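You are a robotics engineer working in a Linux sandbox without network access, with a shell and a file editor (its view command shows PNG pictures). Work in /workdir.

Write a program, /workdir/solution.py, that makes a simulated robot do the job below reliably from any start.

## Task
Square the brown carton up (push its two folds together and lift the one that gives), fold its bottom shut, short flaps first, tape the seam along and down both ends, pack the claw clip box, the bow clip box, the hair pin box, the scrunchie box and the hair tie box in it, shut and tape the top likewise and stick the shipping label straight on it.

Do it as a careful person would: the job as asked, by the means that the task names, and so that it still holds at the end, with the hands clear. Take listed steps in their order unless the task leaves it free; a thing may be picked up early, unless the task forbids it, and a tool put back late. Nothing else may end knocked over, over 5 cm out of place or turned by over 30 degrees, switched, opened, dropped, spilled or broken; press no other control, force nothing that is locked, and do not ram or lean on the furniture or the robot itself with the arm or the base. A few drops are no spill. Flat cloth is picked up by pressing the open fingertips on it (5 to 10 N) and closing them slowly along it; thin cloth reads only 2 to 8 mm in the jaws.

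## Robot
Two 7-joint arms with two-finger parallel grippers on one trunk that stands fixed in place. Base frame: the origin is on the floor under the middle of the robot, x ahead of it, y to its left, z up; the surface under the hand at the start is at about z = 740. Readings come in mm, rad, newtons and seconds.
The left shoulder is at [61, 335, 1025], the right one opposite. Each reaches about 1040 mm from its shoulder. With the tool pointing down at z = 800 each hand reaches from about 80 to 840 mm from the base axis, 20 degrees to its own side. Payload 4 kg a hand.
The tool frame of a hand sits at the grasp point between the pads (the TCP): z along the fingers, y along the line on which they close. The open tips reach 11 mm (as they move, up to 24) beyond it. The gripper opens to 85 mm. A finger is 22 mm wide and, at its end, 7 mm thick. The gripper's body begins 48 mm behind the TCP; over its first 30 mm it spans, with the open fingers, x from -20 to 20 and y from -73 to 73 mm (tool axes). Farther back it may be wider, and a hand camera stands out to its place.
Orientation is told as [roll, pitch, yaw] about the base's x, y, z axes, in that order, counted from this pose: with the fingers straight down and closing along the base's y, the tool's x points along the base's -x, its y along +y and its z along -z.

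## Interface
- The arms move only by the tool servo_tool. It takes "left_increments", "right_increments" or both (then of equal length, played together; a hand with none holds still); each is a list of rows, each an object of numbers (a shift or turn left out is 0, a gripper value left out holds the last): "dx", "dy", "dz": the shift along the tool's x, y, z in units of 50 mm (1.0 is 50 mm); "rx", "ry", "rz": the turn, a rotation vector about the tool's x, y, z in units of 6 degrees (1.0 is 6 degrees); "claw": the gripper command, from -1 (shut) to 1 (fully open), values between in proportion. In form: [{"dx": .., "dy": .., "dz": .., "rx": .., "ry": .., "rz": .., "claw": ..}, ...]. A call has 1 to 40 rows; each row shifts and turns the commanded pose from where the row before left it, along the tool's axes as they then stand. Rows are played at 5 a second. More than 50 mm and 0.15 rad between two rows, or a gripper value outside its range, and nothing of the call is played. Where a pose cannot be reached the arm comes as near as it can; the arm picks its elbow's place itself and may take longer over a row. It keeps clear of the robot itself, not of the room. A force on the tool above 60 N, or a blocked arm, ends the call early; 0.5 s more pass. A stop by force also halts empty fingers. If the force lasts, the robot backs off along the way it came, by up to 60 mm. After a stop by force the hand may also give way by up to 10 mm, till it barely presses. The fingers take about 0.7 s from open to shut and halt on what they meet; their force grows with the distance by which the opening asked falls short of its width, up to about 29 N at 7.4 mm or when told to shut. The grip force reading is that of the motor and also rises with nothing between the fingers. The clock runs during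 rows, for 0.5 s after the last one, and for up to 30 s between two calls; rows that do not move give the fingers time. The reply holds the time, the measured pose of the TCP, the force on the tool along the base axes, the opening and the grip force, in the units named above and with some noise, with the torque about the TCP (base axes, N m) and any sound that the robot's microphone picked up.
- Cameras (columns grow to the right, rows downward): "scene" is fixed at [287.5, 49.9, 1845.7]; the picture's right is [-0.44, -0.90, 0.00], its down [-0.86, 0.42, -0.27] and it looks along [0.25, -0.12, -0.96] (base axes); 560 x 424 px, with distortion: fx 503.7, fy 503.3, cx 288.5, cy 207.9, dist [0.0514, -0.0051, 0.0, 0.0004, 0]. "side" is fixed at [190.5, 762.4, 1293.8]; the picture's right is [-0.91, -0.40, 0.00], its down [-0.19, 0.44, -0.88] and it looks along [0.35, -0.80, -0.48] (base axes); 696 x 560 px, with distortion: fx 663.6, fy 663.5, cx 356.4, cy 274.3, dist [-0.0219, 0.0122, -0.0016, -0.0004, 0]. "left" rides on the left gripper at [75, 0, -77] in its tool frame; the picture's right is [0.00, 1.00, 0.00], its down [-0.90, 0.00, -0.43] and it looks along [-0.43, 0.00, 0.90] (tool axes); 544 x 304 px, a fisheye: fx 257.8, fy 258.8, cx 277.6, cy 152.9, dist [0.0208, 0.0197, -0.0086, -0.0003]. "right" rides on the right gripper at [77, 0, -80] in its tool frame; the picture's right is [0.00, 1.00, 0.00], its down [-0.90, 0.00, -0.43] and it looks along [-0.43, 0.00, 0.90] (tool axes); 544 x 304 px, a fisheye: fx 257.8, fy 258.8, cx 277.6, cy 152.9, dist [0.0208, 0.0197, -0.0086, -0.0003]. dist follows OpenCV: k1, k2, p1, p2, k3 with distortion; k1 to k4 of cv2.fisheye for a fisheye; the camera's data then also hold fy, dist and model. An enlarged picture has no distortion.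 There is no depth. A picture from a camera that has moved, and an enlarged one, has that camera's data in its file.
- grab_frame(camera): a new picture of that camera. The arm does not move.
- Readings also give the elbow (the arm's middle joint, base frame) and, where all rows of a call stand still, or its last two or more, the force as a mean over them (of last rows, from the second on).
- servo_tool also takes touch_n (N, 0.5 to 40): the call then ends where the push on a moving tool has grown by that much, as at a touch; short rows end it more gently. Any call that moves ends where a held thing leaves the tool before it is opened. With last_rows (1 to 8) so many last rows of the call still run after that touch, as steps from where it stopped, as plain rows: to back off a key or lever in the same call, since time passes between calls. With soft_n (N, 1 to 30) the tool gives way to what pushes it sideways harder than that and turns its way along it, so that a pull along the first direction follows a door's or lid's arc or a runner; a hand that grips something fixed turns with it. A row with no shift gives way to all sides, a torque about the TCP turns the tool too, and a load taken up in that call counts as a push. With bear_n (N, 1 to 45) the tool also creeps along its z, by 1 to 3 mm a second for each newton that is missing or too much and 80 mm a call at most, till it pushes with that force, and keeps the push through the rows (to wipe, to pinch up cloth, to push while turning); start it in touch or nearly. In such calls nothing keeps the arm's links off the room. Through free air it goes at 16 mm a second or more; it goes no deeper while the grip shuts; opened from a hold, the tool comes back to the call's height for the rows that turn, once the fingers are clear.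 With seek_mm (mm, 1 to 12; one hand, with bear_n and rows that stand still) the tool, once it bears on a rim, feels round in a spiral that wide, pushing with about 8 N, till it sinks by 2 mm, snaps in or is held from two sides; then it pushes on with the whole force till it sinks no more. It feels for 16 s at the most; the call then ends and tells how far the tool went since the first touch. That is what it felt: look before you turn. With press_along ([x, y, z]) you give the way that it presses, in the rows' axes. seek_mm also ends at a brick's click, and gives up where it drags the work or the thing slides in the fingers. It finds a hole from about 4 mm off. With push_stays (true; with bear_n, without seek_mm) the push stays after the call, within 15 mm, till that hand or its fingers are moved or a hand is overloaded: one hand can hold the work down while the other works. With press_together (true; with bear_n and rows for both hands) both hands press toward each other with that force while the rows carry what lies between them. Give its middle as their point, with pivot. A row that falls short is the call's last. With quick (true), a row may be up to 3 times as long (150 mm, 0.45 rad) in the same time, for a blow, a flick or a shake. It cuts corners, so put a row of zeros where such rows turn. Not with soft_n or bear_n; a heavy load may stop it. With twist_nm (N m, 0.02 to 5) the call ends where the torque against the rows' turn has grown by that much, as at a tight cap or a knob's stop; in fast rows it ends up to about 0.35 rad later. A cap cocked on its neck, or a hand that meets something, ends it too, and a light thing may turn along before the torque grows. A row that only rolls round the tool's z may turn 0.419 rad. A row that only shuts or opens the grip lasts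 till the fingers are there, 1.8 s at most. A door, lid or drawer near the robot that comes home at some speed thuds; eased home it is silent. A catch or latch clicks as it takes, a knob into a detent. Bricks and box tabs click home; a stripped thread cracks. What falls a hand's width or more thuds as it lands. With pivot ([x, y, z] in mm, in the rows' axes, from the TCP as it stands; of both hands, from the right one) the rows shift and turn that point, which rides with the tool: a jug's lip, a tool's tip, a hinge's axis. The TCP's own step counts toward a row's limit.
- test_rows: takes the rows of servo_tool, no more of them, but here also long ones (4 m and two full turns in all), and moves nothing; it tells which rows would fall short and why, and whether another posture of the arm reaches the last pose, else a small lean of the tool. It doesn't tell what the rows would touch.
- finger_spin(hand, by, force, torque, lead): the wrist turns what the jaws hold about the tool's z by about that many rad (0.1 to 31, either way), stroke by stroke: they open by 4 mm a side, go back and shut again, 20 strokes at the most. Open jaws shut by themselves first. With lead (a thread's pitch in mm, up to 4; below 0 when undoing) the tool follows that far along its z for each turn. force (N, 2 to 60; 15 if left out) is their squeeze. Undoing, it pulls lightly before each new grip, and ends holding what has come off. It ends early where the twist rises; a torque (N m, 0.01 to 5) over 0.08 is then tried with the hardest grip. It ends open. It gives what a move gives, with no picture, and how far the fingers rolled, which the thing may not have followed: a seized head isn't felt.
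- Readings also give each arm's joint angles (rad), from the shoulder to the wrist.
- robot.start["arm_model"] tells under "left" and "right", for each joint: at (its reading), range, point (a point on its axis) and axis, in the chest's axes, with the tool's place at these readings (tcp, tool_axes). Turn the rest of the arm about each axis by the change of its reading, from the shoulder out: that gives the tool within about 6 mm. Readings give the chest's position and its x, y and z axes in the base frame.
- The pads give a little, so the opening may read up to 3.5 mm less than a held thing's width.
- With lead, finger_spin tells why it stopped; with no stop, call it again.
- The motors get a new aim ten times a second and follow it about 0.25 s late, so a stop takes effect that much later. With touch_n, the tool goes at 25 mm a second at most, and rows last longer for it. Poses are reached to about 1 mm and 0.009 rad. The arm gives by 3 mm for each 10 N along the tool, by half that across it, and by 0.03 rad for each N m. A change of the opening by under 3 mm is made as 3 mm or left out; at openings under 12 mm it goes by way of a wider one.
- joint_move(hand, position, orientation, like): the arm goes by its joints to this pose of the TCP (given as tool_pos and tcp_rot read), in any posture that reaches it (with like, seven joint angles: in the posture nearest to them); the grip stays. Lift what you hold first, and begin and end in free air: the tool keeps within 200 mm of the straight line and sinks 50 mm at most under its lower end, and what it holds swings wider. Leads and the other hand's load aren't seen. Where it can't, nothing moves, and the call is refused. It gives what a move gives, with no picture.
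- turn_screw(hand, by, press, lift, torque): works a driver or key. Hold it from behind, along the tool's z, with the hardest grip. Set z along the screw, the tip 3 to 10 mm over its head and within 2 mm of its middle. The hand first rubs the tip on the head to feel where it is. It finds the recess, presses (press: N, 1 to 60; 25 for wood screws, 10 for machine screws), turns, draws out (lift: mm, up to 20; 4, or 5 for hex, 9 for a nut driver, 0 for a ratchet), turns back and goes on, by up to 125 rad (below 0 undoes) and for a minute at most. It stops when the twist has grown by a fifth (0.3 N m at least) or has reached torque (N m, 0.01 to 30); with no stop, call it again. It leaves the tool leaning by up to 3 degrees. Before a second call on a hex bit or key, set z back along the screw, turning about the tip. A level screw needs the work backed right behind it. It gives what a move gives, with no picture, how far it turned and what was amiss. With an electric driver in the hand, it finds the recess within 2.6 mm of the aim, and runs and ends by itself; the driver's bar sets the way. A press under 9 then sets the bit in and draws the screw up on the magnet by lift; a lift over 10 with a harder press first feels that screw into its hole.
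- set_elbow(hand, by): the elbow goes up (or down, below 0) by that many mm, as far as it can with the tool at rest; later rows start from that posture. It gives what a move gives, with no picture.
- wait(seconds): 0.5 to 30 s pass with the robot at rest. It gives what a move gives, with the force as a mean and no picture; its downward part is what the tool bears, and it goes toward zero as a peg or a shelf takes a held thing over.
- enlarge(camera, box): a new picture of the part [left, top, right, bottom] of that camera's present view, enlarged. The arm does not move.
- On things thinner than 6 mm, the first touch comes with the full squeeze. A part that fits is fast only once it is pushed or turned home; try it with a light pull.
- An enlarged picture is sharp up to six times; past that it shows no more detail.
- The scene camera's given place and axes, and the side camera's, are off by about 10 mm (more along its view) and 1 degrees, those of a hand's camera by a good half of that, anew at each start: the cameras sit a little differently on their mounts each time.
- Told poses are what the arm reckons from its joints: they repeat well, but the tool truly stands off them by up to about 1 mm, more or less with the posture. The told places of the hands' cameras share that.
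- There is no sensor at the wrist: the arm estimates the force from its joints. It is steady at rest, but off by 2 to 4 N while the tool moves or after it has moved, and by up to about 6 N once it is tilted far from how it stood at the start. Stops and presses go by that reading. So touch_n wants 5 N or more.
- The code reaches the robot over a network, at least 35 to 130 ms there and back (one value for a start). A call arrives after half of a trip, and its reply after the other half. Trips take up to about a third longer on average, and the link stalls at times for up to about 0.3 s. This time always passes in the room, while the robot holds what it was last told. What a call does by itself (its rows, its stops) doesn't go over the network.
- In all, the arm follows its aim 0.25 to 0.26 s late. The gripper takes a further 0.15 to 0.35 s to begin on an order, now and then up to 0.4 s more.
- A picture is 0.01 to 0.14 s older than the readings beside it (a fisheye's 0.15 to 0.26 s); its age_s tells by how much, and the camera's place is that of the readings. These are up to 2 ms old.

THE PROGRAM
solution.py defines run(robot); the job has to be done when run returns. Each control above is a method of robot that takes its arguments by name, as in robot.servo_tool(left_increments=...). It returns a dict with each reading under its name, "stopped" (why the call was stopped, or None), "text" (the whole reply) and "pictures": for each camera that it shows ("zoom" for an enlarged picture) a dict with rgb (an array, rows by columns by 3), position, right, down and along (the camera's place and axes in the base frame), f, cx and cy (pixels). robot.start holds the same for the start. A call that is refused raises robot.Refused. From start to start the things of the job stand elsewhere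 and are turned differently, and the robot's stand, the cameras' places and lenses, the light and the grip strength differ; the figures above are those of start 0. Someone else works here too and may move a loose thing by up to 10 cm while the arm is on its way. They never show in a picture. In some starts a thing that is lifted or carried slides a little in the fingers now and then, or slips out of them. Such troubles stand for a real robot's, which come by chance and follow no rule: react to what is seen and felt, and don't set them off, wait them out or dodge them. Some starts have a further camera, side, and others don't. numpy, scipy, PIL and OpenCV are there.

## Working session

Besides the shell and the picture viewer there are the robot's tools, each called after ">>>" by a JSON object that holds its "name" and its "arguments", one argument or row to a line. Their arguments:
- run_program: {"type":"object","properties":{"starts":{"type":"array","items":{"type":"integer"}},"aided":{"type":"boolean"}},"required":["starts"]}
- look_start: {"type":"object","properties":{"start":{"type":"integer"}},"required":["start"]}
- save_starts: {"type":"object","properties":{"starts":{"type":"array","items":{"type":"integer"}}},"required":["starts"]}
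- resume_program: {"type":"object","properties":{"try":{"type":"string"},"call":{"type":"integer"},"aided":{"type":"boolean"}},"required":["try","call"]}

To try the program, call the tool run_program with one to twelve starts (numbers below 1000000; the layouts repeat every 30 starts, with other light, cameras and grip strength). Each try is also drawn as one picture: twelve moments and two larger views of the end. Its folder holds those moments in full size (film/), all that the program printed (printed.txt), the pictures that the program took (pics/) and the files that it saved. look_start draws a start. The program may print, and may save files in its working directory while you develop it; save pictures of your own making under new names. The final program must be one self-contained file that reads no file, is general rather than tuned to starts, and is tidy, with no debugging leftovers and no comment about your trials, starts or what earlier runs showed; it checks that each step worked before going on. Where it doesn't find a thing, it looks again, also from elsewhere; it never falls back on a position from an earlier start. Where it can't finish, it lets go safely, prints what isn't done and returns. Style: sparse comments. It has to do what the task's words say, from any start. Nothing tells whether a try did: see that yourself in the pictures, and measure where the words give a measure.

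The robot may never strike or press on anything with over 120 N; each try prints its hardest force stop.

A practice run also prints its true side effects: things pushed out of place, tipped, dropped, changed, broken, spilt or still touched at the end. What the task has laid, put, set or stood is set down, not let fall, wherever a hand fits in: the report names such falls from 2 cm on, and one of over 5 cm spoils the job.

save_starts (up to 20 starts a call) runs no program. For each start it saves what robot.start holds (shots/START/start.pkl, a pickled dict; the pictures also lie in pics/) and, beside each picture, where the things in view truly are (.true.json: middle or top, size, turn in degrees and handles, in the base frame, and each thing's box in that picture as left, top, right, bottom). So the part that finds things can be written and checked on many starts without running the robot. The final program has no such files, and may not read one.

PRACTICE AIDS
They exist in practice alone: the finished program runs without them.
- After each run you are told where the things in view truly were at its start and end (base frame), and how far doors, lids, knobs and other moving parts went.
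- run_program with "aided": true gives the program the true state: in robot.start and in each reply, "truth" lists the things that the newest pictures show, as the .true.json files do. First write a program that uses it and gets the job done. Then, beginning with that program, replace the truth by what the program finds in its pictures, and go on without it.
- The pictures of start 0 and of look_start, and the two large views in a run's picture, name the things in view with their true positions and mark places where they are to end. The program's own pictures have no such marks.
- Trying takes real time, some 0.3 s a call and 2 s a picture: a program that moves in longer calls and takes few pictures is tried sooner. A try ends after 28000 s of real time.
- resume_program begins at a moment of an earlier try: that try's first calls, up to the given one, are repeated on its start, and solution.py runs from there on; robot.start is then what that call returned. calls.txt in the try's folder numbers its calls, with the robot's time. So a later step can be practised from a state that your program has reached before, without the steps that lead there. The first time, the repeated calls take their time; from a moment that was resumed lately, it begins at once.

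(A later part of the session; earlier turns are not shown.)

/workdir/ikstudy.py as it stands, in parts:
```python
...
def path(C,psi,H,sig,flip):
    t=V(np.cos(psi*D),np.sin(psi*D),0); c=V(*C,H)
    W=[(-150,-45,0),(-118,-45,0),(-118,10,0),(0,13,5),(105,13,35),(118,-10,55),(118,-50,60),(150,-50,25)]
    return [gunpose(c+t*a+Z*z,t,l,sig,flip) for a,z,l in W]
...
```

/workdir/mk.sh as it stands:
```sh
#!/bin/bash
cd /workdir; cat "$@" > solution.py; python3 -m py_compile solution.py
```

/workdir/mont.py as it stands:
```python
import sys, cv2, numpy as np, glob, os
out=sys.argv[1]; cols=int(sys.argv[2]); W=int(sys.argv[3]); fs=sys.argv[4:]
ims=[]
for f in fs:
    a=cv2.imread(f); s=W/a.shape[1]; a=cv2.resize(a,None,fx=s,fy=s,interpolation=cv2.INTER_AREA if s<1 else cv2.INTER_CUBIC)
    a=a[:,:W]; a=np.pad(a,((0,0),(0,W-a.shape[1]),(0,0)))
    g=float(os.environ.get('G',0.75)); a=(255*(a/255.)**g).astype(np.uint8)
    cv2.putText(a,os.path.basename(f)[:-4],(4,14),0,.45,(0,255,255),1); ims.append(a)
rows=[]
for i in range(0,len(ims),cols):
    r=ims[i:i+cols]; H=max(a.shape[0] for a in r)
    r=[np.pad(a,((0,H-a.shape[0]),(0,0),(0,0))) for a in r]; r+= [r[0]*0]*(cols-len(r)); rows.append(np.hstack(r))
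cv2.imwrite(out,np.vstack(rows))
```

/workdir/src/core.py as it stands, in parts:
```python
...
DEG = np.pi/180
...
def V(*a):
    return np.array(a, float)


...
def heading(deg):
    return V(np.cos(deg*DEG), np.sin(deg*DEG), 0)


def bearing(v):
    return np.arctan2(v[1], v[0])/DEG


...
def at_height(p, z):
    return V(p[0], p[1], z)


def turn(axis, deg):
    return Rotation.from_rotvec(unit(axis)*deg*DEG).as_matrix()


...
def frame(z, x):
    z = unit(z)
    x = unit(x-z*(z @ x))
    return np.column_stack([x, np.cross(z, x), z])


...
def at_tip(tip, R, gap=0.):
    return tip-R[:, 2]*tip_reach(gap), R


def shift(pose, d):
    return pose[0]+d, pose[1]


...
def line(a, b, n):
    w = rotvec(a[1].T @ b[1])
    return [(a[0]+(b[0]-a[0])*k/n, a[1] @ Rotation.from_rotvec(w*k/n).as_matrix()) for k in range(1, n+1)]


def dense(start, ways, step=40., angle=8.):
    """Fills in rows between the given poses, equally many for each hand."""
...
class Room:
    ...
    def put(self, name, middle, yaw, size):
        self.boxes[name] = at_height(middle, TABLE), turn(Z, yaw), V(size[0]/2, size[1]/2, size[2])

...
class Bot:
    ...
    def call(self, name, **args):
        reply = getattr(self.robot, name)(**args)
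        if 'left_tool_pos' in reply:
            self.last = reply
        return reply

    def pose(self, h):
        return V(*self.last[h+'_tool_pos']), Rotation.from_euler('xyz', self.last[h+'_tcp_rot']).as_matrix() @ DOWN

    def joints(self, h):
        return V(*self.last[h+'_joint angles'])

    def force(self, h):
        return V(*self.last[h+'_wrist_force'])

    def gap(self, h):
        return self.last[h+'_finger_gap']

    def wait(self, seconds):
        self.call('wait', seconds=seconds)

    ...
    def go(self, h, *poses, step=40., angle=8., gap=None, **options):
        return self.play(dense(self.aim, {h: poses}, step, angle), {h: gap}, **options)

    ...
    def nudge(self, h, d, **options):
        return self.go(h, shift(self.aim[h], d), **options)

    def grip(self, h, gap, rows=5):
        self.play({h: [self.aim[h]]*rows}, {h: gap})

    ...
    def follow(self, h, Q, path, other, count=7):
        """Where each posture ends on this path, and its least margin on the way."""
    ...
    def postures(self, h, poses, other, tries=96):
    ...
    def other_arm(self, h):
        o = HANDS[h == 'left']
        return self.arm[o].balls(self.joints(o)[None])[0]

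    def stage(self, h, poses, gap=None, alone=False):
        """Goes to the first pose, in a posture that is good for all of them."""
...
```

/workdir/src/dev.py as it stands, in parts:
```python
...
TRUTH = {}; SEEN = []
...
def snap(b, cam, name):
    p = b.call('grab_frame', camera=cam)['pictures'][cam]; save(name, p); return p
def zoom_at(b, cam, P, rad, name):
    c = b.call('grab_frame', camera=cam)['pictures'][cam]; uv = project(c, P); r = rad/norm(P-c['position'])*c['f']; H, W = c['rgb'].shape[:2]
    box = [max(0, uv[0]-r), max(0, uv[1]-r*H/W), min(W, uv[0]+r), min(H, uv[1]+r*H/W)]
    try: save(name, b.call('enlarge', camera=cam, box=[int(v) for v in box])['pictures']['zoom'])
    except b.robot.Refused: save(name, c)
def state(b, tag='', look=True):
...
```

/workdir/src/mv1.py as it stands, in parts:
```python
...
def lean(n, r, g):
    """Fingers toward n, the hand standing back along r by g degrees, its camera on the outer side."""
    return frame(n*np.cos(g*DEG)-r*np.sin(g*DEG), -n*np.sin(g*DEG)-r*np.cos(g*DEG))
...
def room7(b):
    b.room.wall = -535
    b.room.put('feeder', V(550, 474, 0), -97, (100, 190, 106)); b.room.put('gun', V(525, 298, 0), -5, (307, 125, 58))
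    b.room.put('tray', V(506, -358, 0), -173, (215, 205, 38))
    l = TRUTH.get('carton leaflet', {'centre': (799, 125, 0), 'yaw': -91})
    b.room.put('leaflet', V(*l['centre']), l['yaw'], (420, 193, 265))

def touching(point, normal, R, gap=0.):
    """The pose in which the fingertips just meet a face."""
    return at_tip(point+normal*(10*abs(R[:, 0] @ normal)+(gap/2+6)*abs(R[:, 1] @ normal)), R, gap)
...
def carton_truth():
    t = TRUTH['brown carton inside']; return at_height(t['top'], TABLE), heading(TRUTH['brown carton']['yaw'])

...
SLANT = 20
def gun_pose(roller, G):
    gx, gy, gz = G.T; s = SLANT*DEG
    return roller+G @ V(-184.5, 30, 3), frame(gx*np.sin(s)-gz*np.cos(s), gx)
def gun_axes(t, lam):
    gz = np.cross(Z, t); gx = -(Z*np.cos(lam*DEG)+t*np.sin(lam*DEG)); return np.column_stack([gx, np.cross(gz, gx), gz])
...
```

View /workdir/tmp/m.png

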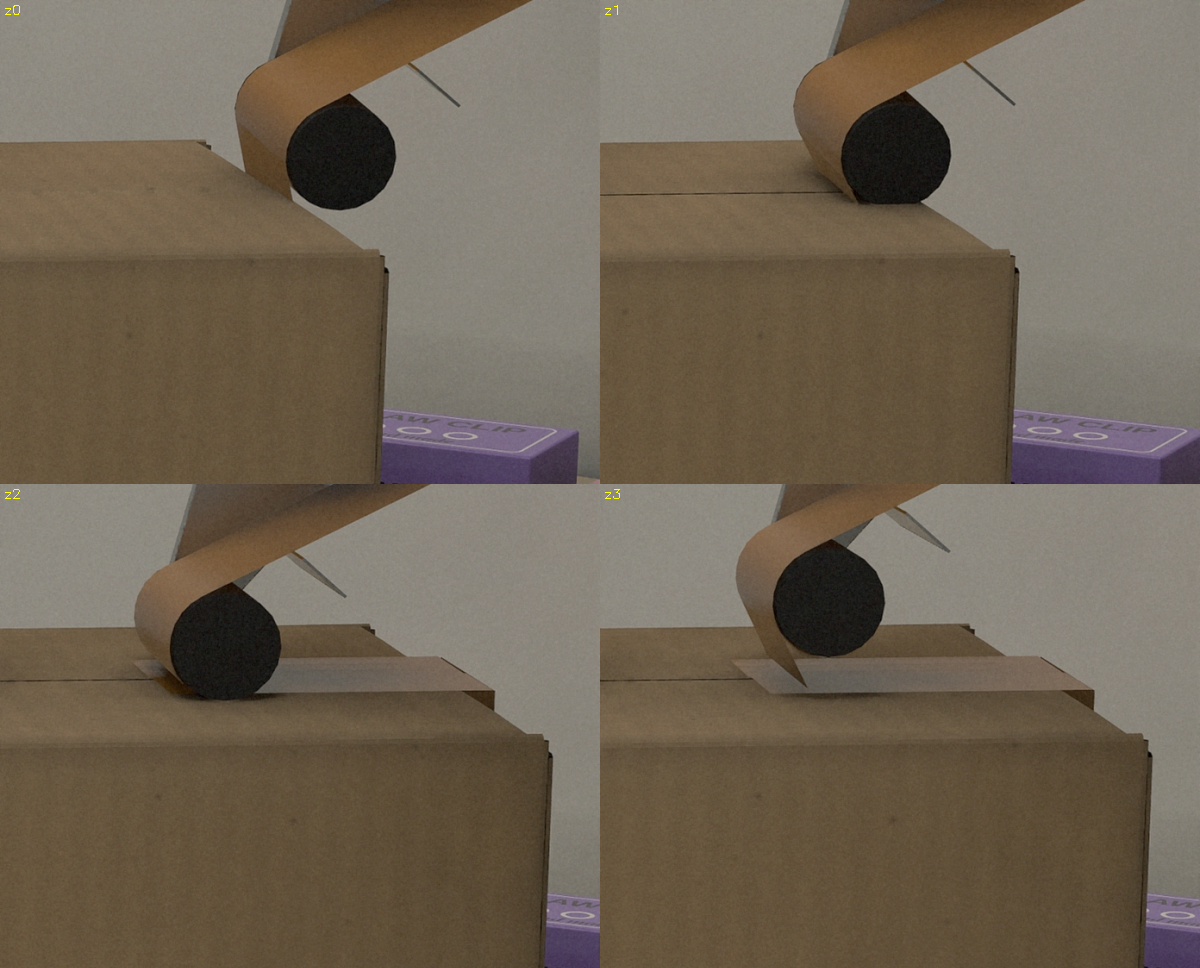

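```bash
cd /workdir
cat > off.py <<'EOF'
import pickle, json, sys, types
def load(*files):
    g = {}
    exec(''.join(open(f).read() for f in files), g); return g
class Fake:
    class Refused(Exception): pass
    def __init__(s, k): s.start = pickle.load(open(f'/workdir/shots/{k}/start.pkl', 'rb'))
def truth(k):
    import glob
    T = {}
    for f in sorted(glob.glob(f'/workdir/shots/{k}/pics/*.true.json')):
        for t in json.load(open(f))['things']: T[t['name']] = t
    return T
EOF
cat > tmp/st1.py <<'EOF'
import sys; sys.path.insert(0, '/workdir')
from off import *
globals().update(load('src/core.py', 'src/cam.py', 'src/mv1.py'))
from multiprocessing import Pool
def job(a):
    cx, cy, psi, top = a
    b = Bot(Fake(7)); b.room.wall = -535
    c = V(cx, cy, 0); t = heading(psi)
    P = lambda a, z, lam: gun_pose(at_height(c, top+z)+t*a, gun_axes(t, lam))
    way = [P(-150, 60, 0), P(-150, -40, 0), P(-120, -40, 0), P(-120, 18, 0), P(0, 15, 5), P(105, 15, 30), P(120, 10, 45), P(120, -45, 50), P(140, -45, 25), P(170, 40, 25)]
    Q, m = b.postures('left', way, b.other_arm('left')+1e4, 64)
    return m.max() if len(m) else -999
if __name__ == '__main__':
    with Pool() as p:
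        for top in (909, 835):
            for psi in (0, 20, 40, 60, 75, 90):
                A = [(cx, cy, psi, top) for cy in (-120, -40, 40) for cx in (400, 460, 520, 580)]
                r = np.array(p.map(job, A)).reshape(3, 4)
                print(top, psi, ' | '.join(' '.join('%4.0f' % max(v, -99) for v in row) for row in r))
EOF
nproc; time python3 tmp/st1.py
```

```text
2
909 0   21  -99  -99  -99 |  -99   27  -99  -99 |  -99   19  -99  -99
909 20   36   53   77   69 |  -99    7   36   71 |  -99  -99    8   42
909 40   75  100  100  100 |   35   46   66   93 |  -99  -99   22   50
909 60   11   54   98  100 |    0   42   86  100 |  -99   30   62   98
909 75  -99  -99   29   76 |  -99  -99   23   69 |  -99  -99   23   67
909 90  -99  -99  -99   23 |  -99  -99  -99    1 |  -99  -99  -99  -32
835 0  -99  -99  -99  -99 |  -99    5  -99  -99 |  -99  -99  -99  -99
835 20   15   33   59   74 |  -99  -99   15   53 |  -99  -99  -99   27
835 40   46   76  100  100 |    4   26   47   75 |  -99  -99  -99   29
835 60  -99   40   85  100 |  -99   21   60  100 |  -99  -99   33   71
835 75  -99  -99   26   72 |  -99  -99   11   58 |  -99  -99    5   52
835 90  -99  -99  -99   21 |  -99  -99  -99  -99 |  -99  -99  -99  -99
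real	0m3.507s
user	0m6.322s
sys	0m0.191s
```

```bash
cd /workdir && python3 - <<'EOF'
from off import *
for k in range(30):
    T = truth(k); s = '%2d' % k
    for n in ('brown carton', 'carton leaflet', 'white order tray', 'blue tape gun', 'shipping label'):
        t = T.get(n)
        s += ' | ' + ('%4d %4d %4d' % (t['centre'][0], t['centre'][1], t['yaw']) if t else '      -       ')
    print(s, 'side' in Fake(k).start['pictures'])
EOF
```

```text
 0 |  535  -16 -103 |       -        |  556 -439  156 |  596  210   -3 |  596  381 -107 True
 1 |  383  -13  -76 |  733  -28  -77 |  474 -456   41 |       -        |  467  376 -100 True
 2 |  441  -56 -131 |       -        |  472 -408   56 |       -        |  471  407 -112 True
 3 |  474  -54  -96 |       -        |  416 -428   75 |  484  188    1 |  509  334  -81 True
 4 |  532    1 -103 |       -        |       -        |  533  207    0 |  600  380 -110 True
 5 |  537   28  -95 |       -        |  502 -373   -1 |  533  298    0 |  524  439  -74 True
 6 |  460    4  -62 |       -        |  539 -430   45 |  440  233    4 |  502  393  -65 True
 7 |  469   49  -96 |       -        |  506 -358 -173 |       -        |  531  478  -97 True
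 8 |  546  103 -104 |       -        |  479 -328  -35 |       -        |  541  439  -91 True
 9 |  488    5  -91 |  764   65  -97 |  574 -393  -11 |  449  284   -2 |  480  457 -100 True
10 |  471   47  -99 |       -        |  539 -403   76 |  486  242    0 |  502  423 -105 True
11 |       -        |       -        |       -        |  616  334   -1 |  651  509 -104 True
12 |  541  -48  -82 |       -        |  536 -472  -97 |  534  199    0 |  614  347  -97 True
13 |  440   16  -98 |  776   54  -86 |  582 -356 -165 |  483  261  -15 |  477  453 -103 True
14 |  505   66 -123 |       -        |       -        |  532  293   -3 |  534  466  -80 True
15 |  444  -99 -100 |  713 -112  -94 |  402 -503   41 |       -        |  437  361  -93 True
16 |  525   92  -81 |       -        |  466 -368   11 |  500  301   -1 |  555  476 -110 True
17 |  470   13  -84 |       -        |       -        |       -        |  484  403  -94 True
18 |  616   81 -127 |       -        |  532 -372   86 |  551  283   -1 |  604  439  -98 True
19 |  600   -1  -74 |       -        |  596 -466 -173 |  577  221    1 |  606  362  -84 True
20 |  600 -110  -93 |       -        |  599 -507  109 |       -        |  632  326  -64 True
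21 |  444  -20  -58 |  742   70  -82 |  404 -398  138 |       -        |  451  472  -84 True
22 |  523  -22  -88 |       -        |  480 -401   84 |  515  177   -1 |  577  378 -125 True
23 |  500  -21  -98 |       -        |  558 -489 -176 |  531  182   -3 |  552  383 -122 True
24 |  476   91 -109 |  816  149  -88 |       -        |  538  341   -2 |  541  519 -108 True
25 |  538  -64  -62 |       -        |       -        |  568  135    0 |  575  288 -102 True
26 |  562  -38  -87 |       -        |  497 -522   54 |  524  205    1 |  607  346  -74 True
27 |  395  -72  -80 |       -        |       -        |  417  138   -3 |  436  317 -117 True
28 |  463   78 -111 |       -        |  417 -314    8 |  458  332    1 |  487  503 -102 True
29 |  569  -12  -81 |       -        |  518 -406  175 |  522  239    1 |  608  419  -95 True
```

```bash
cd /workdir && cat runs/022_start7/printed.txt | cut -c1-330; ls runs/022_start7; python3 mont.py tmp/m.png 2 600 runs/022_start7/l0.png runs/022_start7/l1.png runs/022_start7/left.png runs/022_start7/right.png runs/022_start7/side.png runs/022_start7/scene.png
```

```text
 t=283 l[1,-2,1] r[1,-3,8] bbf=90 bw=90 fbf=90 lbf=90 lw=90 rbf=90 rw=90 | c[441,40,861] y-136 t90
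 t=298 l[0,2,-3] r[1,-3,8] bbf=90 bw=90 fbf=90 lbf=90 lw=90 rbf=90 rw=90 | c[441,40,861] y-136 t90
{'name': 'blue tape gun', 'centre': [529.0, 298.0, 978.0], 'size': [307.0, 125.0, 58.0], 'yaw': -5.0, 'tilt': 18, 'foot_top_z': [903.0, 1052.0], 'handles': [[438.0, 289.0, 1006.0]]}
 t=319 l[0,0,-2] r[1,-3,8] bbf=90 bw=90 fbf=90 lbf=90 lw=90 rbf=90 rw=90 | c[441,40,861] y-135 t90
{'name': 'blue tape gun', 'centre': [530.0, 298.0, 978.0], 'size': [307.0, 125.0, 58.0], 'yaw': -5.0, 'tilt': 18, 'foot_top_z': [903.0, 1053.0], 'handles': [[439.0, 289.0, 1007.0]]}
(array([[ 0.4,  0.6,  0.7,  2. , -1.9,  1.4, -1.3]]), array([-23243.2]))
 t=328 l[-2,-3,-3] r[2,-4,7] bbf=90 bw=90 fbf=90 lbf=90 lw=90 rbf=90 rw=90 | c[441,40,861] y-136 t90
{'name': 'blue tape gun', 'centre': [339.0, -167.0, 1086.0], 'size': [307.0, 125.0, 58.0], 'yaw': -53.0, 'tilt': 94, 'foot_top_z': [930.0, 1241.0], 'handles': [[347.0, -149.0, 1179.0]]}
 t=330 l[-1,-2,-2] r[2,-4,7] bbf=90 bw=90 fbf=90 lbf=90 lw=90 rbf=90 rw=90 | c[441,40,861] y-136 t90
calls.txt
film
film.png
l0.pkl
l0.png
l1.pkl
l1.png
left.pkl
left.png
pics
printed.txt
right.pkl
right.png
scene.pkl
scene.png
side.pkl
side.png
solution.py
```

View /workdir/tmp/m.png

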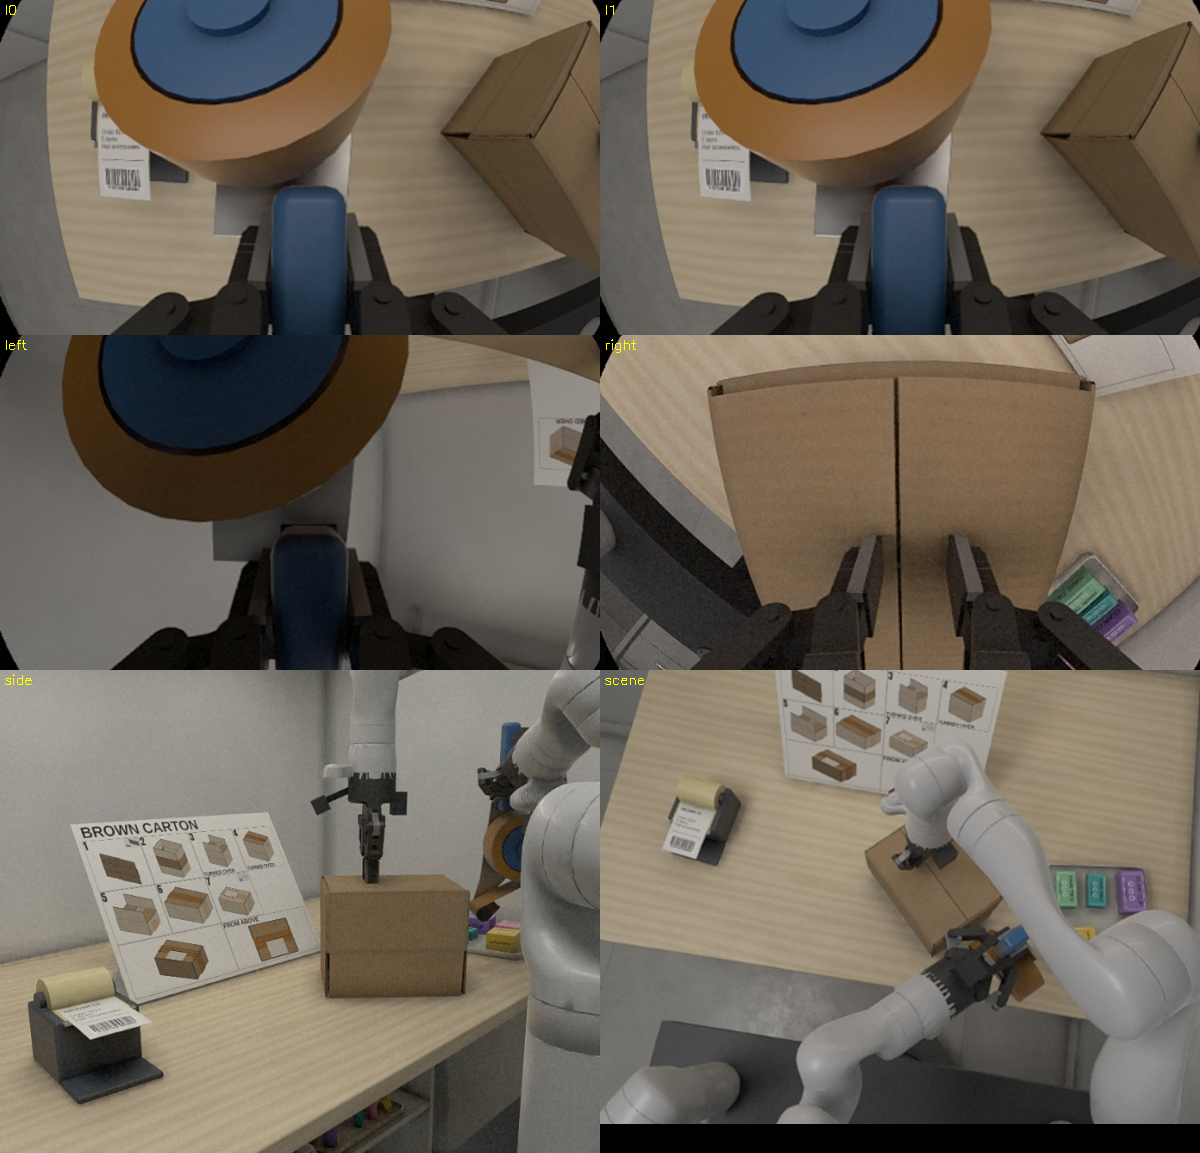

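```bash
cd /workdir && cat > exp/e13.py <<'EOF'
def run(robot):
    b = Bot(robot); state(b); room7(b); b.aim['right'] = shift(b.aim['right'], -4*Z)
    c, u = carton_truth(); b.room.put('carton', c, bearing(u), (220, 160, 170)); t = -u; g = np.cross(Z, t)
    def sag(tag):
        b.call('grab_frame', camera='left'); G = TRUTH['blue tape gun']; p, R = b.pose('left'); R0 = gun_pose(V(0, 0, 0), np.eye(3))[1]; A = R @ R0.T
        h, m = (V(*G['handles'][0])-p) @ A, (V(*G['centre'])-p) @ A
        print(tag, 'h', h, 'm', m, 'sag %.1f' % (np.arctan2(h[2]-m[2], m[0]-h[0])/DEG), 'gzz %.2f' % A[2, 2], b.gap('left'), b.last['left_grip_force'], 'T', np.round(b.last['left_ft_torque'] @ A, 2).tolist())
    P = lambda a, z, lam: gun_pose(at_height(c, 909+z)+t*a, gun_axes(t, lam))
    way = [P(-170, 60, 0), P(-150, -40, 0), P(-120, -40, 0), P(-120, 18, 0), P(0, 15, 5), P(105, 15, 30), P(120, 10, 45), P(120, -45, 50), P(140, -45, 25), P(170, 40, 25)]
    G0 = turn(Z, -4.7); roller = V(431, 289, 769)+G0 @ V(234.5, -30, 0)
    A = shift(gun_pose(roller, G0), 6*G0[:, 0]); up = shift(A, 300*Z)
    print(b.stage('left', [shift(A, 220*Z), A, up]+way, 55, alone=True))
    b.go('left', shift(A, 40*Z)); b.go('left', A, step=12); b.grip('left', 0); sag('grip'); snap(b, 'left', 'g0')
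    b.nudge('left', 20*Z, step=4); sag('20'); b.nudge('left', 40*Z, step=4); sag('60'); b.go('left', up, step=20); sag('up'); snap(b, 'left', 'g1')
    for k, p in enumerate(line(up, way[0], 5)): b.go('left', p, step=25, angle=5); sag(k)
    snap(b, 'left', 'g2'); state(b); snap(b, 'side', 'side')
    print(b.follow('left', b.joints('left')[None], dense(b.aim, {'left': way})['left'], b.other_arm('left')+1e4))
EOF
./mk.sh src/core.py src/cam.py src/dev.py src/mv1.py exp/e13.py
```

```text
(no output)
```

>>> {"name": "resume_program", "arguments": {
  "try": "021_start7",
  "call": 166,
  "aided": true
}}

```text
start 7: the program ran to its end; ended at 315 s after 28 calls; force stops 0; side effects: ct carton back bottom is still touched; ct carton front bottom is still touched; ct gun is still touched; picture: runs/025_start7/film.png
truly, at the start (base frame, mm): brown carton middle [469.0, 49.0, 742.0], turned -96.0 degrees; claw clip box middle [562.0, -418.0, 761.0], turned -171.0 degrees; brown carton inside top [430.0, 54.0, 818.0], turned -96.0 degrees; bow clip box middle [464.0, -428.0, 757.0], turned -176.0 degrees; hair pin box middle [557.0, -350.0, 754.0], turned -175.0 degrees; scrunchie box middle [446.0, -326.0, 761.0], turned -169.0 degrees; hair tie box middle [548.0, -287.0, 758.0], turned -172.0 degrees; shipping label middle [531.0, 478.0, 815.0], turned -97.0 degrees; white order tray middle [506.0, -358.0, 747.0], turned -173.0 degrees; brown carton left wall middle [472.0, 79.0, 748.0], turned to 2.0 degrees (shut 90.0, open 0.0); brown carton left bottom flap middle [393.0, 88.0, 748.0], turned to 0.0 degrees (shut 90.0, open 0.0); brown carton front bottom flap middle [386.0, 59.0, 742.0], turned to 0.0 degrees (shut 90.0, open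 0.0); brown carton left top flap middle [552.0, 70.0, 748.0], turned to 0.0 degrees (shut 90.0, open 0.0); brown carton front top flap middle [552.0, 40.0, 742.0], turned to 0.0 degrees (shut 90.0, open 0.0); brown carton back wall middle [452.0, -100.0, 751.0], turned to 178.0 degrees (shut 90.0, open 0.0); brown carton back bottom flap middle [369.0, -90.0, 751.0], turned to 0.0 degrees (shut 90.0, open 0.0)
truly, at the end (base frame, mm): brown carton middle [442.0, 40.0, 861.0], turned -135.0 degrees; claw clip box middle [562.0, -418.0, 761.0], turned -171.0 degrees; brown carton inside top [495.0, -15.0, 901.0], turned -135.0 degrees; bow clip box middle [464.0, -428.0, 757.0], turned -176.0 degrees; hair pin box middle [557.0, -350.0, 754.0], turned -175.0 degrees; scrunchie box middle [446.0, -326.0, 761.0], turned -169.0 degrees; hair tie box middle [548.0, -287.0, 758.0], turned -172.0 degrees; shipping label middle [531.0, 478.0, 815.0], turned -97.0 degrees; brown carton left bottom flap middle [545.0, 33.0, 903.0], turned to 89.7 degrees (shut 90.0, open 0.0); brown carton back bottom flap middle [523.0, -42.0, 907.0], turned to 90.0 degrees (shut 90.0, open 0.0); brown carton front bottom flap middle [468.0, 13.0, 907.0], turned to 89.7 degrees (shut 90.0, open 0.0); blue tape gun middle [332.0, -161.0, 1117.0], turned 131.0 degrees; brown carton left wall middle [572.0, 60.0, 861.0], turned to 90.1 degrees (shut 90.0, open 0.0); brown carton right bottom flap middle [447.0, -63.0, 903.0], turned to 89.7 degrees (shut 90.0, open 0.0); brown carton back wall middle [550.0, -69.0, 861.0], turned to 89.9 degrees (shut 90.0, open 0.0); brown carton right wall middle [420.0, -90.0, 861.0], turned to 90.1 degrees (shut 90.0, open 0.0)
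truly, parts that move: brown carton left wall turns from 90 (shut) to 0 (open) degrees: 2 at the start, 2 to 90.2 on the way, 90.1 at the end; brown carton left bottom flap turns from 90 (shut) to 0 (open) degrees: 0 at the start, 0 to 89.7 on the way, 89.7 at the end; brown carton front bottom flap turns from 90 (shut) to 0 (open) degrees: 0 at the start, 0 to 89.8 on the way, 89.7 at the end; brown carton left top flap turns from 90 (shut) to 0 (open) degrees: 0 at the start, 0 to 0 on the way, -0 at the end; brown carton front top flap turns from 90 (shut) to 0 (open) degrees: 0 at the start, 0 to 0 on the way, 0 at the end; brown carton back wall turns from 90 (shut) to 0 (open) degrees: 178 at the start, 89.8 to 178 on the way, 89.9 at the end; brown carton back bottom flap turns from 90 (shut) to 0 (open) degrees: 0 at the start, 0 to 90 on the way, 90 at the end; brown carton right bottom flap turns from 90 (shut) to 0 (open) degrees: 89.7 at the start, 89.7 to 89.7 on the way, 89.7 at the end
 t=283 l[1,-2,1] r[1,-3,8] bbf=90 bw=90 fbf=90 lbf=90 lw=90 rbf=90 rw=90 | c[441,40,861] y-136 t90
    joint_move left t=288 [-0.92, 0.45, -1.4, 1.95, 0.73, 0.88, -0.72]
51.199324153827774
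grip h [-56.3   0.5  -2.8] m [37.6 17.6 -3.2] sag 0.3 gzz 1.00 22.1 28.7 T [-0.14, -0.37, 0.07]
20 h [-56.1   0.6  -3.1] m [36.8 17.7 -3.5] sag 0.3 gzz 1.00 22.1 28.5 T [-0.29, 0.26, -0.13]
60 h [-56.6  -0.2  -2.9] m [37.3 17.  -3.5] sag 0.4 gzz 1.00 22.1 28.0 T [0.29, 0.32, 0.01]
up h [-56.8   0.1  -3. ] m [37.1 17.2 -3.3] sag 0.2 gzz 1.00 22.1 28.4 T [0.25, 0.09, 0.17]
0 h [-56.6   0.2  -3.3] m [36.8 17.6 -3.4] sag 0.0 gzz 0.93 22.1 28.5 T [0.06, 0.6, 0.12]
1 h [-56.6  -0.1  -3. ] m [36.8 17.1 -4. ] sag 0.6 gzz 0.73 22.1 28.9 T [0.12, -0.17, 0.21]
2 h [-56.7   0.3  -3. ] m [37.3 17.5 -3.8] sag 0.4 gzz 0.47 22.1 28.5 T [0.11, -0.25, 0.06]
3 h [-58.2  -0.3 -17.2] m [32.9 17.1  2.7] sag -12.3 gzz 0.20 22.1 28.6 T [-0.07, -0.29, -0.17]
4 h [-58.1   0.  -17.8] m [32.9 17.7  3.1] sag -12.9 gzz 0.01 22.1 28.4 T [-0.4, -0.34, -0.6]
 t=314 l[-1,-2,-3] r[1,-3,8] bbf=90 bw=90 fbf=90 lbf=90 lw=90 rbf=90 rw=90 | c[442,40,861] y-135 t90
(array([[-0.9,  0.9, -1.4,  1.8, -0.4,  0.2, -2.3]]), array([51.2]))
```

```bash
cd /workdir && cat > tmp/st2.py <<'EOF'
import sys; sys.path.insert(0, '/workdir')
from off import *
globals().update(load('src/core.py', 'src/cam.py', 'src/mv1.py'))
np.set_printoptions(precision=0, suppress=True, linewidth=200)
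c = V(495, -15, 0); t = heading(45)
P = lambda a, z, lam: gun_pose(at_height(c, 909+z)+t*a, gun_axes(t, lam))
G0 = turn(Z, -4.7); roller = V(431, 289, 769)+G0 @ V(234.5, -30, 0)
up = shift(gun_pose(roller, G0), 306*Z); p0, R0 = gun_pose(V(0, 0, 0), np.eye(3))
for p, R in line(up, P(-170, 60, 0), 10):
    A = R @ R0.T; print(p, 'roller', p-A @ p0, 'roll', p+A @ V(79, 28, 0), 'tail', p+A @ V(-110, 0, 0))
EOF
python3 tmp/st2.py; tail -32 runs/025_start7/calls.txt | cut -c1-150
```

```text
[ 468.  241. 1086.] roller [ 654.  228. 1073.] roll [ 543.  276. 1074.] tail [ 359.  231. 1095.]
[ 455.  197. 1093.] roller [ 639.  214. 1065.] roll [ 522.  242. 1069.] tail [ 350.  170. 1114.]
[ 442.  153. 1101.] roller [ 617.  196. 1052.] roll [ 498.  203. 1063.] tail [ 346.  113. 1136.]
[ 429.  109. 1108.] roller [ 590.  173. 1037.] roll [ 472.  161. 1058.] tail [ 345.   60. 1159.]
[ 416.   65. 1116.] roller [ 557.  141. 1020.] roll [ 445.  113. 1054.] tail [ 346.   12. 1182.]
[ 403.   21. 1123.] roller [ 521.  102. 1003.] roll [ 419.   62. 1051.] tail [ 348.  -30. 1203.]
[ 390.  -23. 1131.] roller [483.  54. 988.] roll [ 393.    6. 1052.] tail [ 351.  -68. 1223.]
[ 377.  -66. 1138.] roller [445.  -2. 976.] roll [ 370.  -52. 1056.] tail [ 353. -100. 1240.]
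[ 364. -110. 1146.] roller [408. -66. 970.] roll [ 349. -113. 1064.] tail [ 354. -129. 1254.]
[ 351. -154. 1154.] roller [ 375. -135.  969.] roll [ 332. -174. 1074.] tail [ 351. -154. 1264.]
163 282.9 s grab_frame
164 283.0 s grab_frame
165 283.1 s grab_frame
166 283.2 s grab_frame
167 283.3 s grab_frame
168 288.4 s joint_move
169 289.7 s servo_tool
170 291.4 s servo_tool
171 293.6 s servo_tool
172 295.8 s servo_tool
173 295.8 s grab_frame
174 295.9 s grab_frame
175 297.5 s servo_tool
176 297.6 s grab_frame
177 300.2 s servo_tool
178 300.3 s grab_frame
179 303.4 s servo_tool
180 303.5 s grab_frame
181 303.6 s grab_frame
182 305.8 s servo_tool
183 305.9 s grab_frame
184 308.0 s servo_tool
185 308.1 s grab_frame
186 310.1 s servo_tool
187 310.2 s grab_frame
188 312.3 s servo_tool
189 312.4 s grab_frame
190 314.4 s servo_tool
191 314.4 s grab_frame
192 314.5 s grab_frame
193 314.6 s grab_frame
194 314.7 s grab_frame
```

View /workdir/runs/025_start7/film.png

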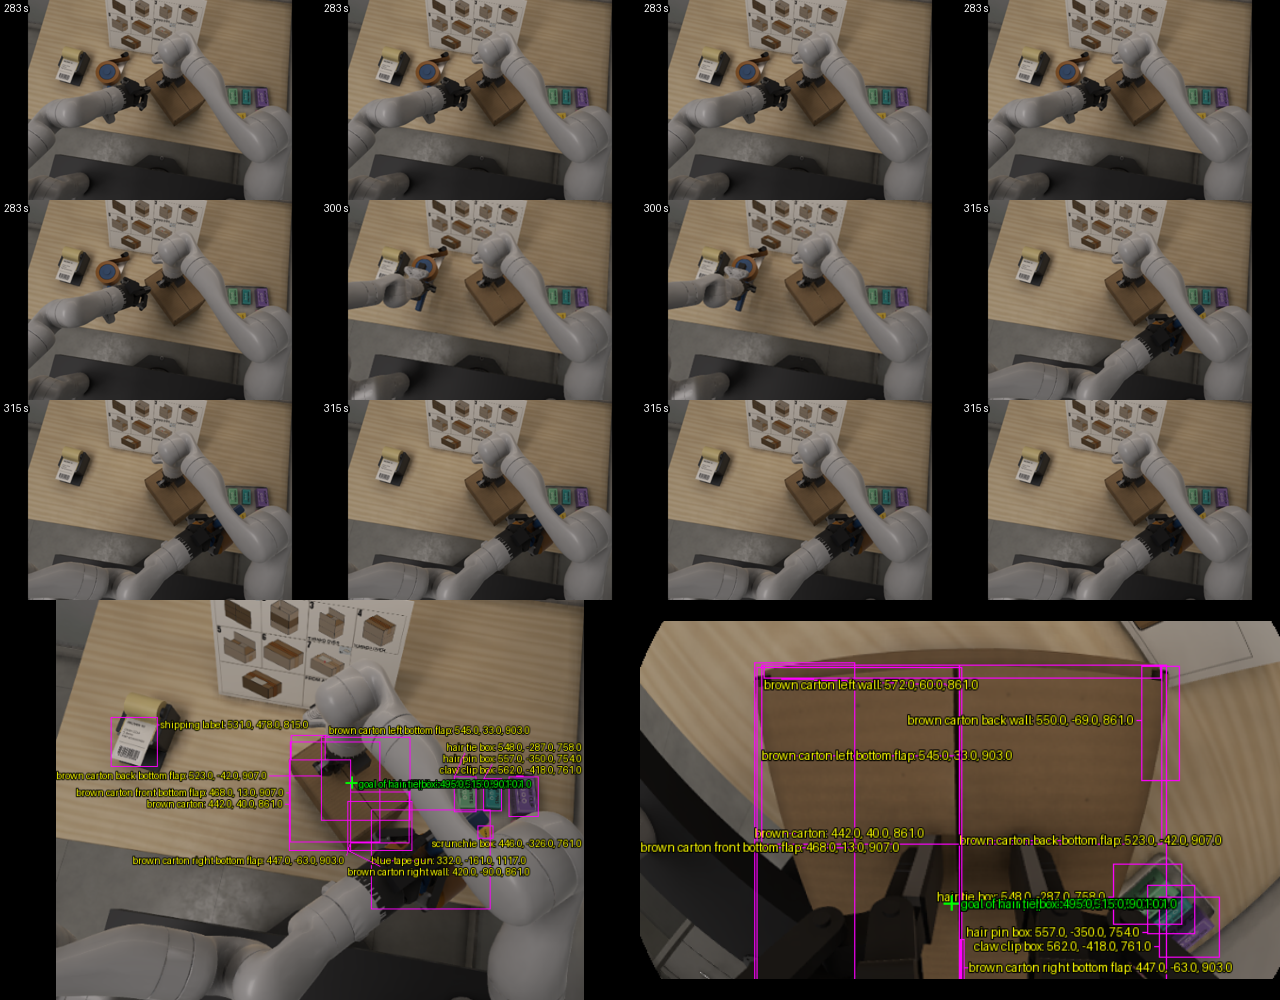

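```bash
cd /workdir
cat > exp/e14.py <<'EOF'
def gun_pose(roller, G):
    gx, gy, gz = G.T; s = SLANT*DEG
    return roller+G @ V(-178.5, 30, 3), frame(gx*np.sin(s)-gz*np.cos(s), gx)
def run(robot):
    b = Bot(robot); state(b); room7(b); b.aim['right'] = shift(b.aim['right'], -4*Z)
    c, u = carton_truth(); b.room.put('carton', c, bearing(u), (220, 160, 170)); t = -u; g = np.cross(Z, t)
    def sag(tag):
        b.call('grab_frame', camera='left'); G = TRUTH['blue tape gun']; p, R = b.pose('left'); R0 = gun_pose(V(0, 0, 0), np.eye(3))[1]; A = R @ R0.T
        h, m = (V(*G['handles'][0])-p) @ A, (V(*G['centre'])-p) @ A
        print(tag, 'h', h, 'm', m, 'sag %.1f' % (np.arctan2(h[2]-m[2], m[0]-h[0])/DEG), 'gzz %.2f' % A[2, 2], b.gap('left'), 'F', b.force('left'))
    P = lambda a, z, lam: gun_pose(at_height(c, 909+z)+t*a, gun_axes(t, lam))
    way = [P(-170, 60, 0), P(-150, -40, 0), P(-120, -40, 0), P(-120, 18, 0), P(0, 15, 5), P(105, 15, 30), P(120, 10, 45), P(120, -45, 50), P(140, -45, 25), P(170, 40, 25)]
    G0 = turn(Z, -4.7); roller = V(431, 289, 769)+G0 @ V(234.5, -30, 0)
    A = gun_pose(roller, G0); edge = roller+G0 @ V(0, 112, -29)
    def rolled(a, lift):
        S = turn(G0[:, 0], -a); return gun_pose(edge+S @ (roller-edge)+lift*Z, S @ G0)
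    rise = [rolled(a, 1+a/25) for a in range(5, 51, 5)]+[rolled(50, 120)]
    hang = (at_height(A[0], 1130), gun_pose(roller, gun_axes(heading(10), 0))[1])
    mid = (at_height(c-150*t+130*g, 1150), gun_pose(roller, gun_axes(heading(30), 0))[1])
    print(b.stage('left', [shift(A, 220*Z), A]+rise+[hang, mid]+way, 55, alone=True))
    b.go('left', shift(A, 40*Z)); b.go('left', A, step=12); b.grip('left', 0); sag('grip'); snap(b, 'left', 'g0')
    b.go('left', *rise[:5]); sag('25'); b.go('left', *rise[5:10]); sag('50'); b.go('left', rise[10], step=20); sag('up')
    b.go('left', hang, step=25, angle=5); sag('hang'); b.go('left', mid, way[0], step=25, angle=5); sag('there')
    snap(b, 'left', 'g2'); state(b); snap(b, 'side', 'side')
    print(b.follow('left', b.joints('left')[None], dense(b.aim, {'left': way})['left'], b.other_arm('left')+1e4))
EOF
./mk.sh src/core.py src/cam.py src/dev.py src/mv1.py exp/e14.py
```

```text
(no output)
```

>>> {"name": "resume_program", "arguments": {
  "try": "021_start7",
  "call": 166,
  "aided": true
}}

```text
start 7: the program ran to its end; ended at 315 s after 21 calls; force stops 0; side effects: ct carton back bottom is still touched; ct carton front bottom is still touched; ct gun is still touched; picture: runs/026_start7/film.png
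truly, at the start (base frame, mm): brown carton middle [469.0, 49.0, 742.0], turned -96.0 degrees; claw clip box middle [562.0, -418.0, 761.0], turned -171.0 degrees; brown carton inside top [430.0, 54.0, 818.0], turned -96.0 degrees; bow clip box middle [464.0, -428.0, 757.0], turned -176.0 degrees; hair pin box middle [557.0, -350.0, 754.0], turned -175.0 degrees; scrunchie box middle [446.0, -326.0, 761.0], turned -169.0 degrees; hair tie box middle [548.0, -287.0, 758.0], turned -172.0 degrees; shipping label middle [531.0, 478.0, 815.0], turned -97.0 degrees; white order tray middle [506.0, -358.0, 747.0], turned -173.0 degrees; brown carton left wall middle [472.0, 79.0, 748.0], turned to 2.0 degrees (shut 90.0, open 0.0); brown carton left bottom flap middle [393.0, 88.0, 748.0], turned to 0.0 degrees (shut 90.0, open 0.0); brown carton front bottom flap middle [386.0, 59.0, 742.0], turned to 0.0 degrees (shut 90.0, open 0.0); brown carton left top flap middle [552.0, 70.0, 748.0], turned to 0.0 degrees (shut 90.0, open 0.0); brown carton front top flap middle [552.0, 40.0, 742.0], turned to 0.0 degrees (shut 90.0, open 0.0); brown carton back wall middle [452.0, -100.0, 751.0], turned to 178.0 degrees (shut 90.0, open 0.0); brown carton back bottom flap middle [369.0, -90.0, 751.0], turned to 0.0 degrees (shut 90.0, open 0.0)
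truly, at the end (base frame, mm): brown carton middle [441.0, 40.0, 861.0], turned -135.0 degrees; claw clip box middle [562.0, -418.0, 761.0], turned -171.0 degrees; brown carton inside top [495.0, -14.0, 901.0], turned -135.0 degrees; bow clip box middle [464.0, -428.0, 757.0], turned -176.0 degrees; hair pin box middle [557.0, -350.0, 754.0], turned -175.0 degrees; scrunchie box middle [446.0, -326.0, 761.0], turned -169.0 degrees; hair tie box middle [548.0, -287.0, 758.0], turned -172.0 degrees; shipping label middle [531.0, 478.0, 815.0], turned -97.0 degrees; brown carton left bottom flap middle [545.0, 34.0, 903.0], turned to 89.7 degrees (shut 90.0, open 0.0); brown carton back bottom flap middle [523.0, -42.0, 907.0], turned to 90.0 degrees (shut 90.0, open 0.0); brown carton front bottom flap middle [468.0, 13.0, 907.0], turned to 89.7 degrees (shut 90.0, open 0.0); blue tape gun middle [337.0, -167.0, 1111.0], turned -50.0 degrees; brown carton left wall middle [572.0, 61.0, 861.0], turned to 90.2 degrees (shut 90.0, open 0.0); brown carton right bottom flap middle [446.0, -62.0, 903.0], turned to 89.7 degrees (shut 90.0, open 0.0); brown carton back wall middle [550.0, -69.0, 861.0], turned to 89.8 degrees (shut 90.0, open 0.0); brown carton right wall middle [419.0, -89.0, 861.0], turned to 90.2 degrees (shut 90.0, open 0.0)
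truly, parts that move: brown carton left wall turns from 90 (shut) to 0 (open) degrees: 2 at the start, 2 to 90.2 on the way, 90.2 at the end; brown carton left bottom flap turns from 90 (shut) to 0 (open) degrees: 0 at the start, 0 to 89.7 on the way, 89.7 at the end; brown carton front bottom flap turns from 90 (shut) to 0 (open) degrees: 0 at the start, 0 to 89.7 on the way, 89.7 at the end; brown carton left top flap turns from 90 (shut) to 0 (open) degrees: 0 at the start, 0 to 0 on the way, -0 at the end; brown carton front top flap turns from 90 (shut) to 0 (open) degrees: 0 at the start, 0 to 0 on the way, 0 at the end; brown carton back wall turns from 90 (shut) to 0 (open) degrees: 178 at the start, 89.8 to 178 on the way, 89.8 at the end; brown carton back bottom flap turns from 90 (shut) to 0 (open) degrees: 0 at the start, 0 to 90 on the way, 90 at the end; brown carton right bottom flap turns from 90 (shut) to 0 (open) degrees: 89.7 at the start, 89.7 to 89.7 on the way, 89.7 at the end
 t=283 l[1,-2,1] r[1,-3,8] bbf=90 bw=90 fbf=90 lbf=90 lw=90 rbf=90 rw=90 | c[441,40,861] y-136 t90
    joint_move left t=292 [0.6, 0.13, 0.55, 1.99, -0.11, 0.7, 0.09]
    stage left margin 18 [0.6, 0.12, 0.55, 2.0, -0.1, 0.69, 0.08]
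18.201133529870702
grip h [-57.4  -0.5  -2.8] m [36.5 17.1 -3.3] sag 0.3 gzz 1.00 22.1 F [ 0.  -1.4  1.4]
25 h [-56.8   0.7  -2.3] m [37.3 17.2 -2.8] sag 0.3 gzz 0.90 22.1 F [-0.8 -0.7 -5. ]
50 h [-57.2  -0.3  -3.4] m [36.2 16.9 -4. ] sag 0.3 gzz 0.64 22.1 F [-0.4 -2.3 -4.1]
up h [-57.4   0.3  -2.7] m [36.9 17.4 -3.3] sag 0.4 gzz 0.64 22.1 F [ 0.1 -1.  -4.6]
hang h [-56.9  -0.4  -2.7] m [36.  16.6 -3.8] sag 0.7 gzz -0.00 22.1 F [-0.9 -1.7 -2.8]
there h [-56.9   0.3  -2.5] m [36.2 17.7 -3.3] sag 0.5 gzz -0.00 22.1 F [-0.7 -2.5 -2.7]
 t=314 l[-1,-2,-3] r[1,-3,8] bbf=90 bw=90 fbf=90 lbf=90 lw=90 rbf=90 rw=90 | c[441,40,861] y-135 t90
(array([[-2.5, -0.7, -1.9,  1.8, -1.9,  1.7, -1.6]]), array([45.7]))
```

```bash
cd /workdir && tail -3 runs/026_start7/calls.txt; cat > exp/e15.py <<'EOF'
def gun_pose(roller, G):
    gx, gy, gz = G.T; s = SLANT*DEG
    return roller+G @ V(-178.5, 30, 3), frame(gx*np.sin(s)-gz*np.cos(s), gx)
def run(robot):
    b = Bot(robot); state(b); room7(b); b.aim['right'] = shift(b.aim['right'], -4*Z)
    c, u = carton_truth(); t = -u; g = np.cross(Z, t); c = at_height(c, 909)
    P = lambda a, z, lam: gun_pose(c+z*Z+t*a, gun_axes(t, lam))
    def st(tag):
        b.wait(.6); b.call('grab_frame', camera='scene'); k = V(*TRUTH['brown carton inside']['top'])-c
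        A = np.array([t, g, Z]); p, R = b.pose('left'); p0, R0 = gun_pose(V(0, 0, 0), np.eye(3))
        print(tag, 'rol', A @ (p-R @ R0.T @ p0-c), 'FL', A @ b.force('left'), 'T %.2f' % (g @ b.last['left_ft_torque']), 'FR', A @ b.force('right'), 'gap', b.gap('left'), 'car', (A @ k)[:2], [TRUTH['brown carton %s bottom flap' % n]['now'] for n in ('front', 'back')])
    sound = lambda: print([l for l in b.last['text'].split('\n') if 'sound' in l.lower() or 'heard' in l.lower()])
    b.go('left', P(-150, -45, 0), step=20); b.go('left', P(-130, -45, 0), step=5); st('near')
    for a in (-124, -118, -112): b.go('left', P(a, -45, 0), step=3); st(a)
    b.go('left', P(-112, 0, 0), step=4); st('edge')
    b.go('left', P(-116, 12, 0), P(-112, 20, 0), P(-100, 20, 0), step=3); st('over')
    b.go('left', P(-100, 10, 0), step=3); st('down')
    b.go('left', P(-45, 10, 0), step=5); st('half')
    R = lean(g, Z, 55); H = touching(c+10*t-58*g, Z, R)
    R = frame(R[:, 2], t); H = at_tip(c+10*t-58*g+4*Z, R)
    b.nudge('right', 25*Z, step=6); st('lifted')
    b.go('right', shift(H, 25*Z), step=10, gap=0); b.go('right', shift(H, -6*Z), step=4); st('held')
    snap(b, 'side', 's0')
    b.go('left', P(20, 10, 10), P(95, 10, 40), step=5); st('end')
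    b.go('left', P(108, 11, 43), P(119, 6, 46), P(117, -6, 48), step=3); st('round')
    b.go('left', P(117, -48, 50), step=4); st('low'); zoom_at(b, 'side', c+115*t-25*Z, 70, 'z0')
    for lam in (40, 32, 26, 20, 14):
        b.go('left', P(117, -48, lam), step=4, angle=2); sound(); st('lam %d' % lam)
        if lam in (32, 20): zoom_at(b, 'side', c+115*t-25*Z, 70, 'z%d' % lam)
    b.go('left', P(150, -48, 20), step=4); sound(); st('off'); zoom_at(b, 'side', c+115*t-25*Z, 70, 'z3')
EOF
./mk.sh src/core.py src/cam.py src/dev.py src/mv1.py exp/e15.py
```

```text
185 314.4 s grab_frame
186 314.5 s grab_frame
187 314.6 s grab_frame
```

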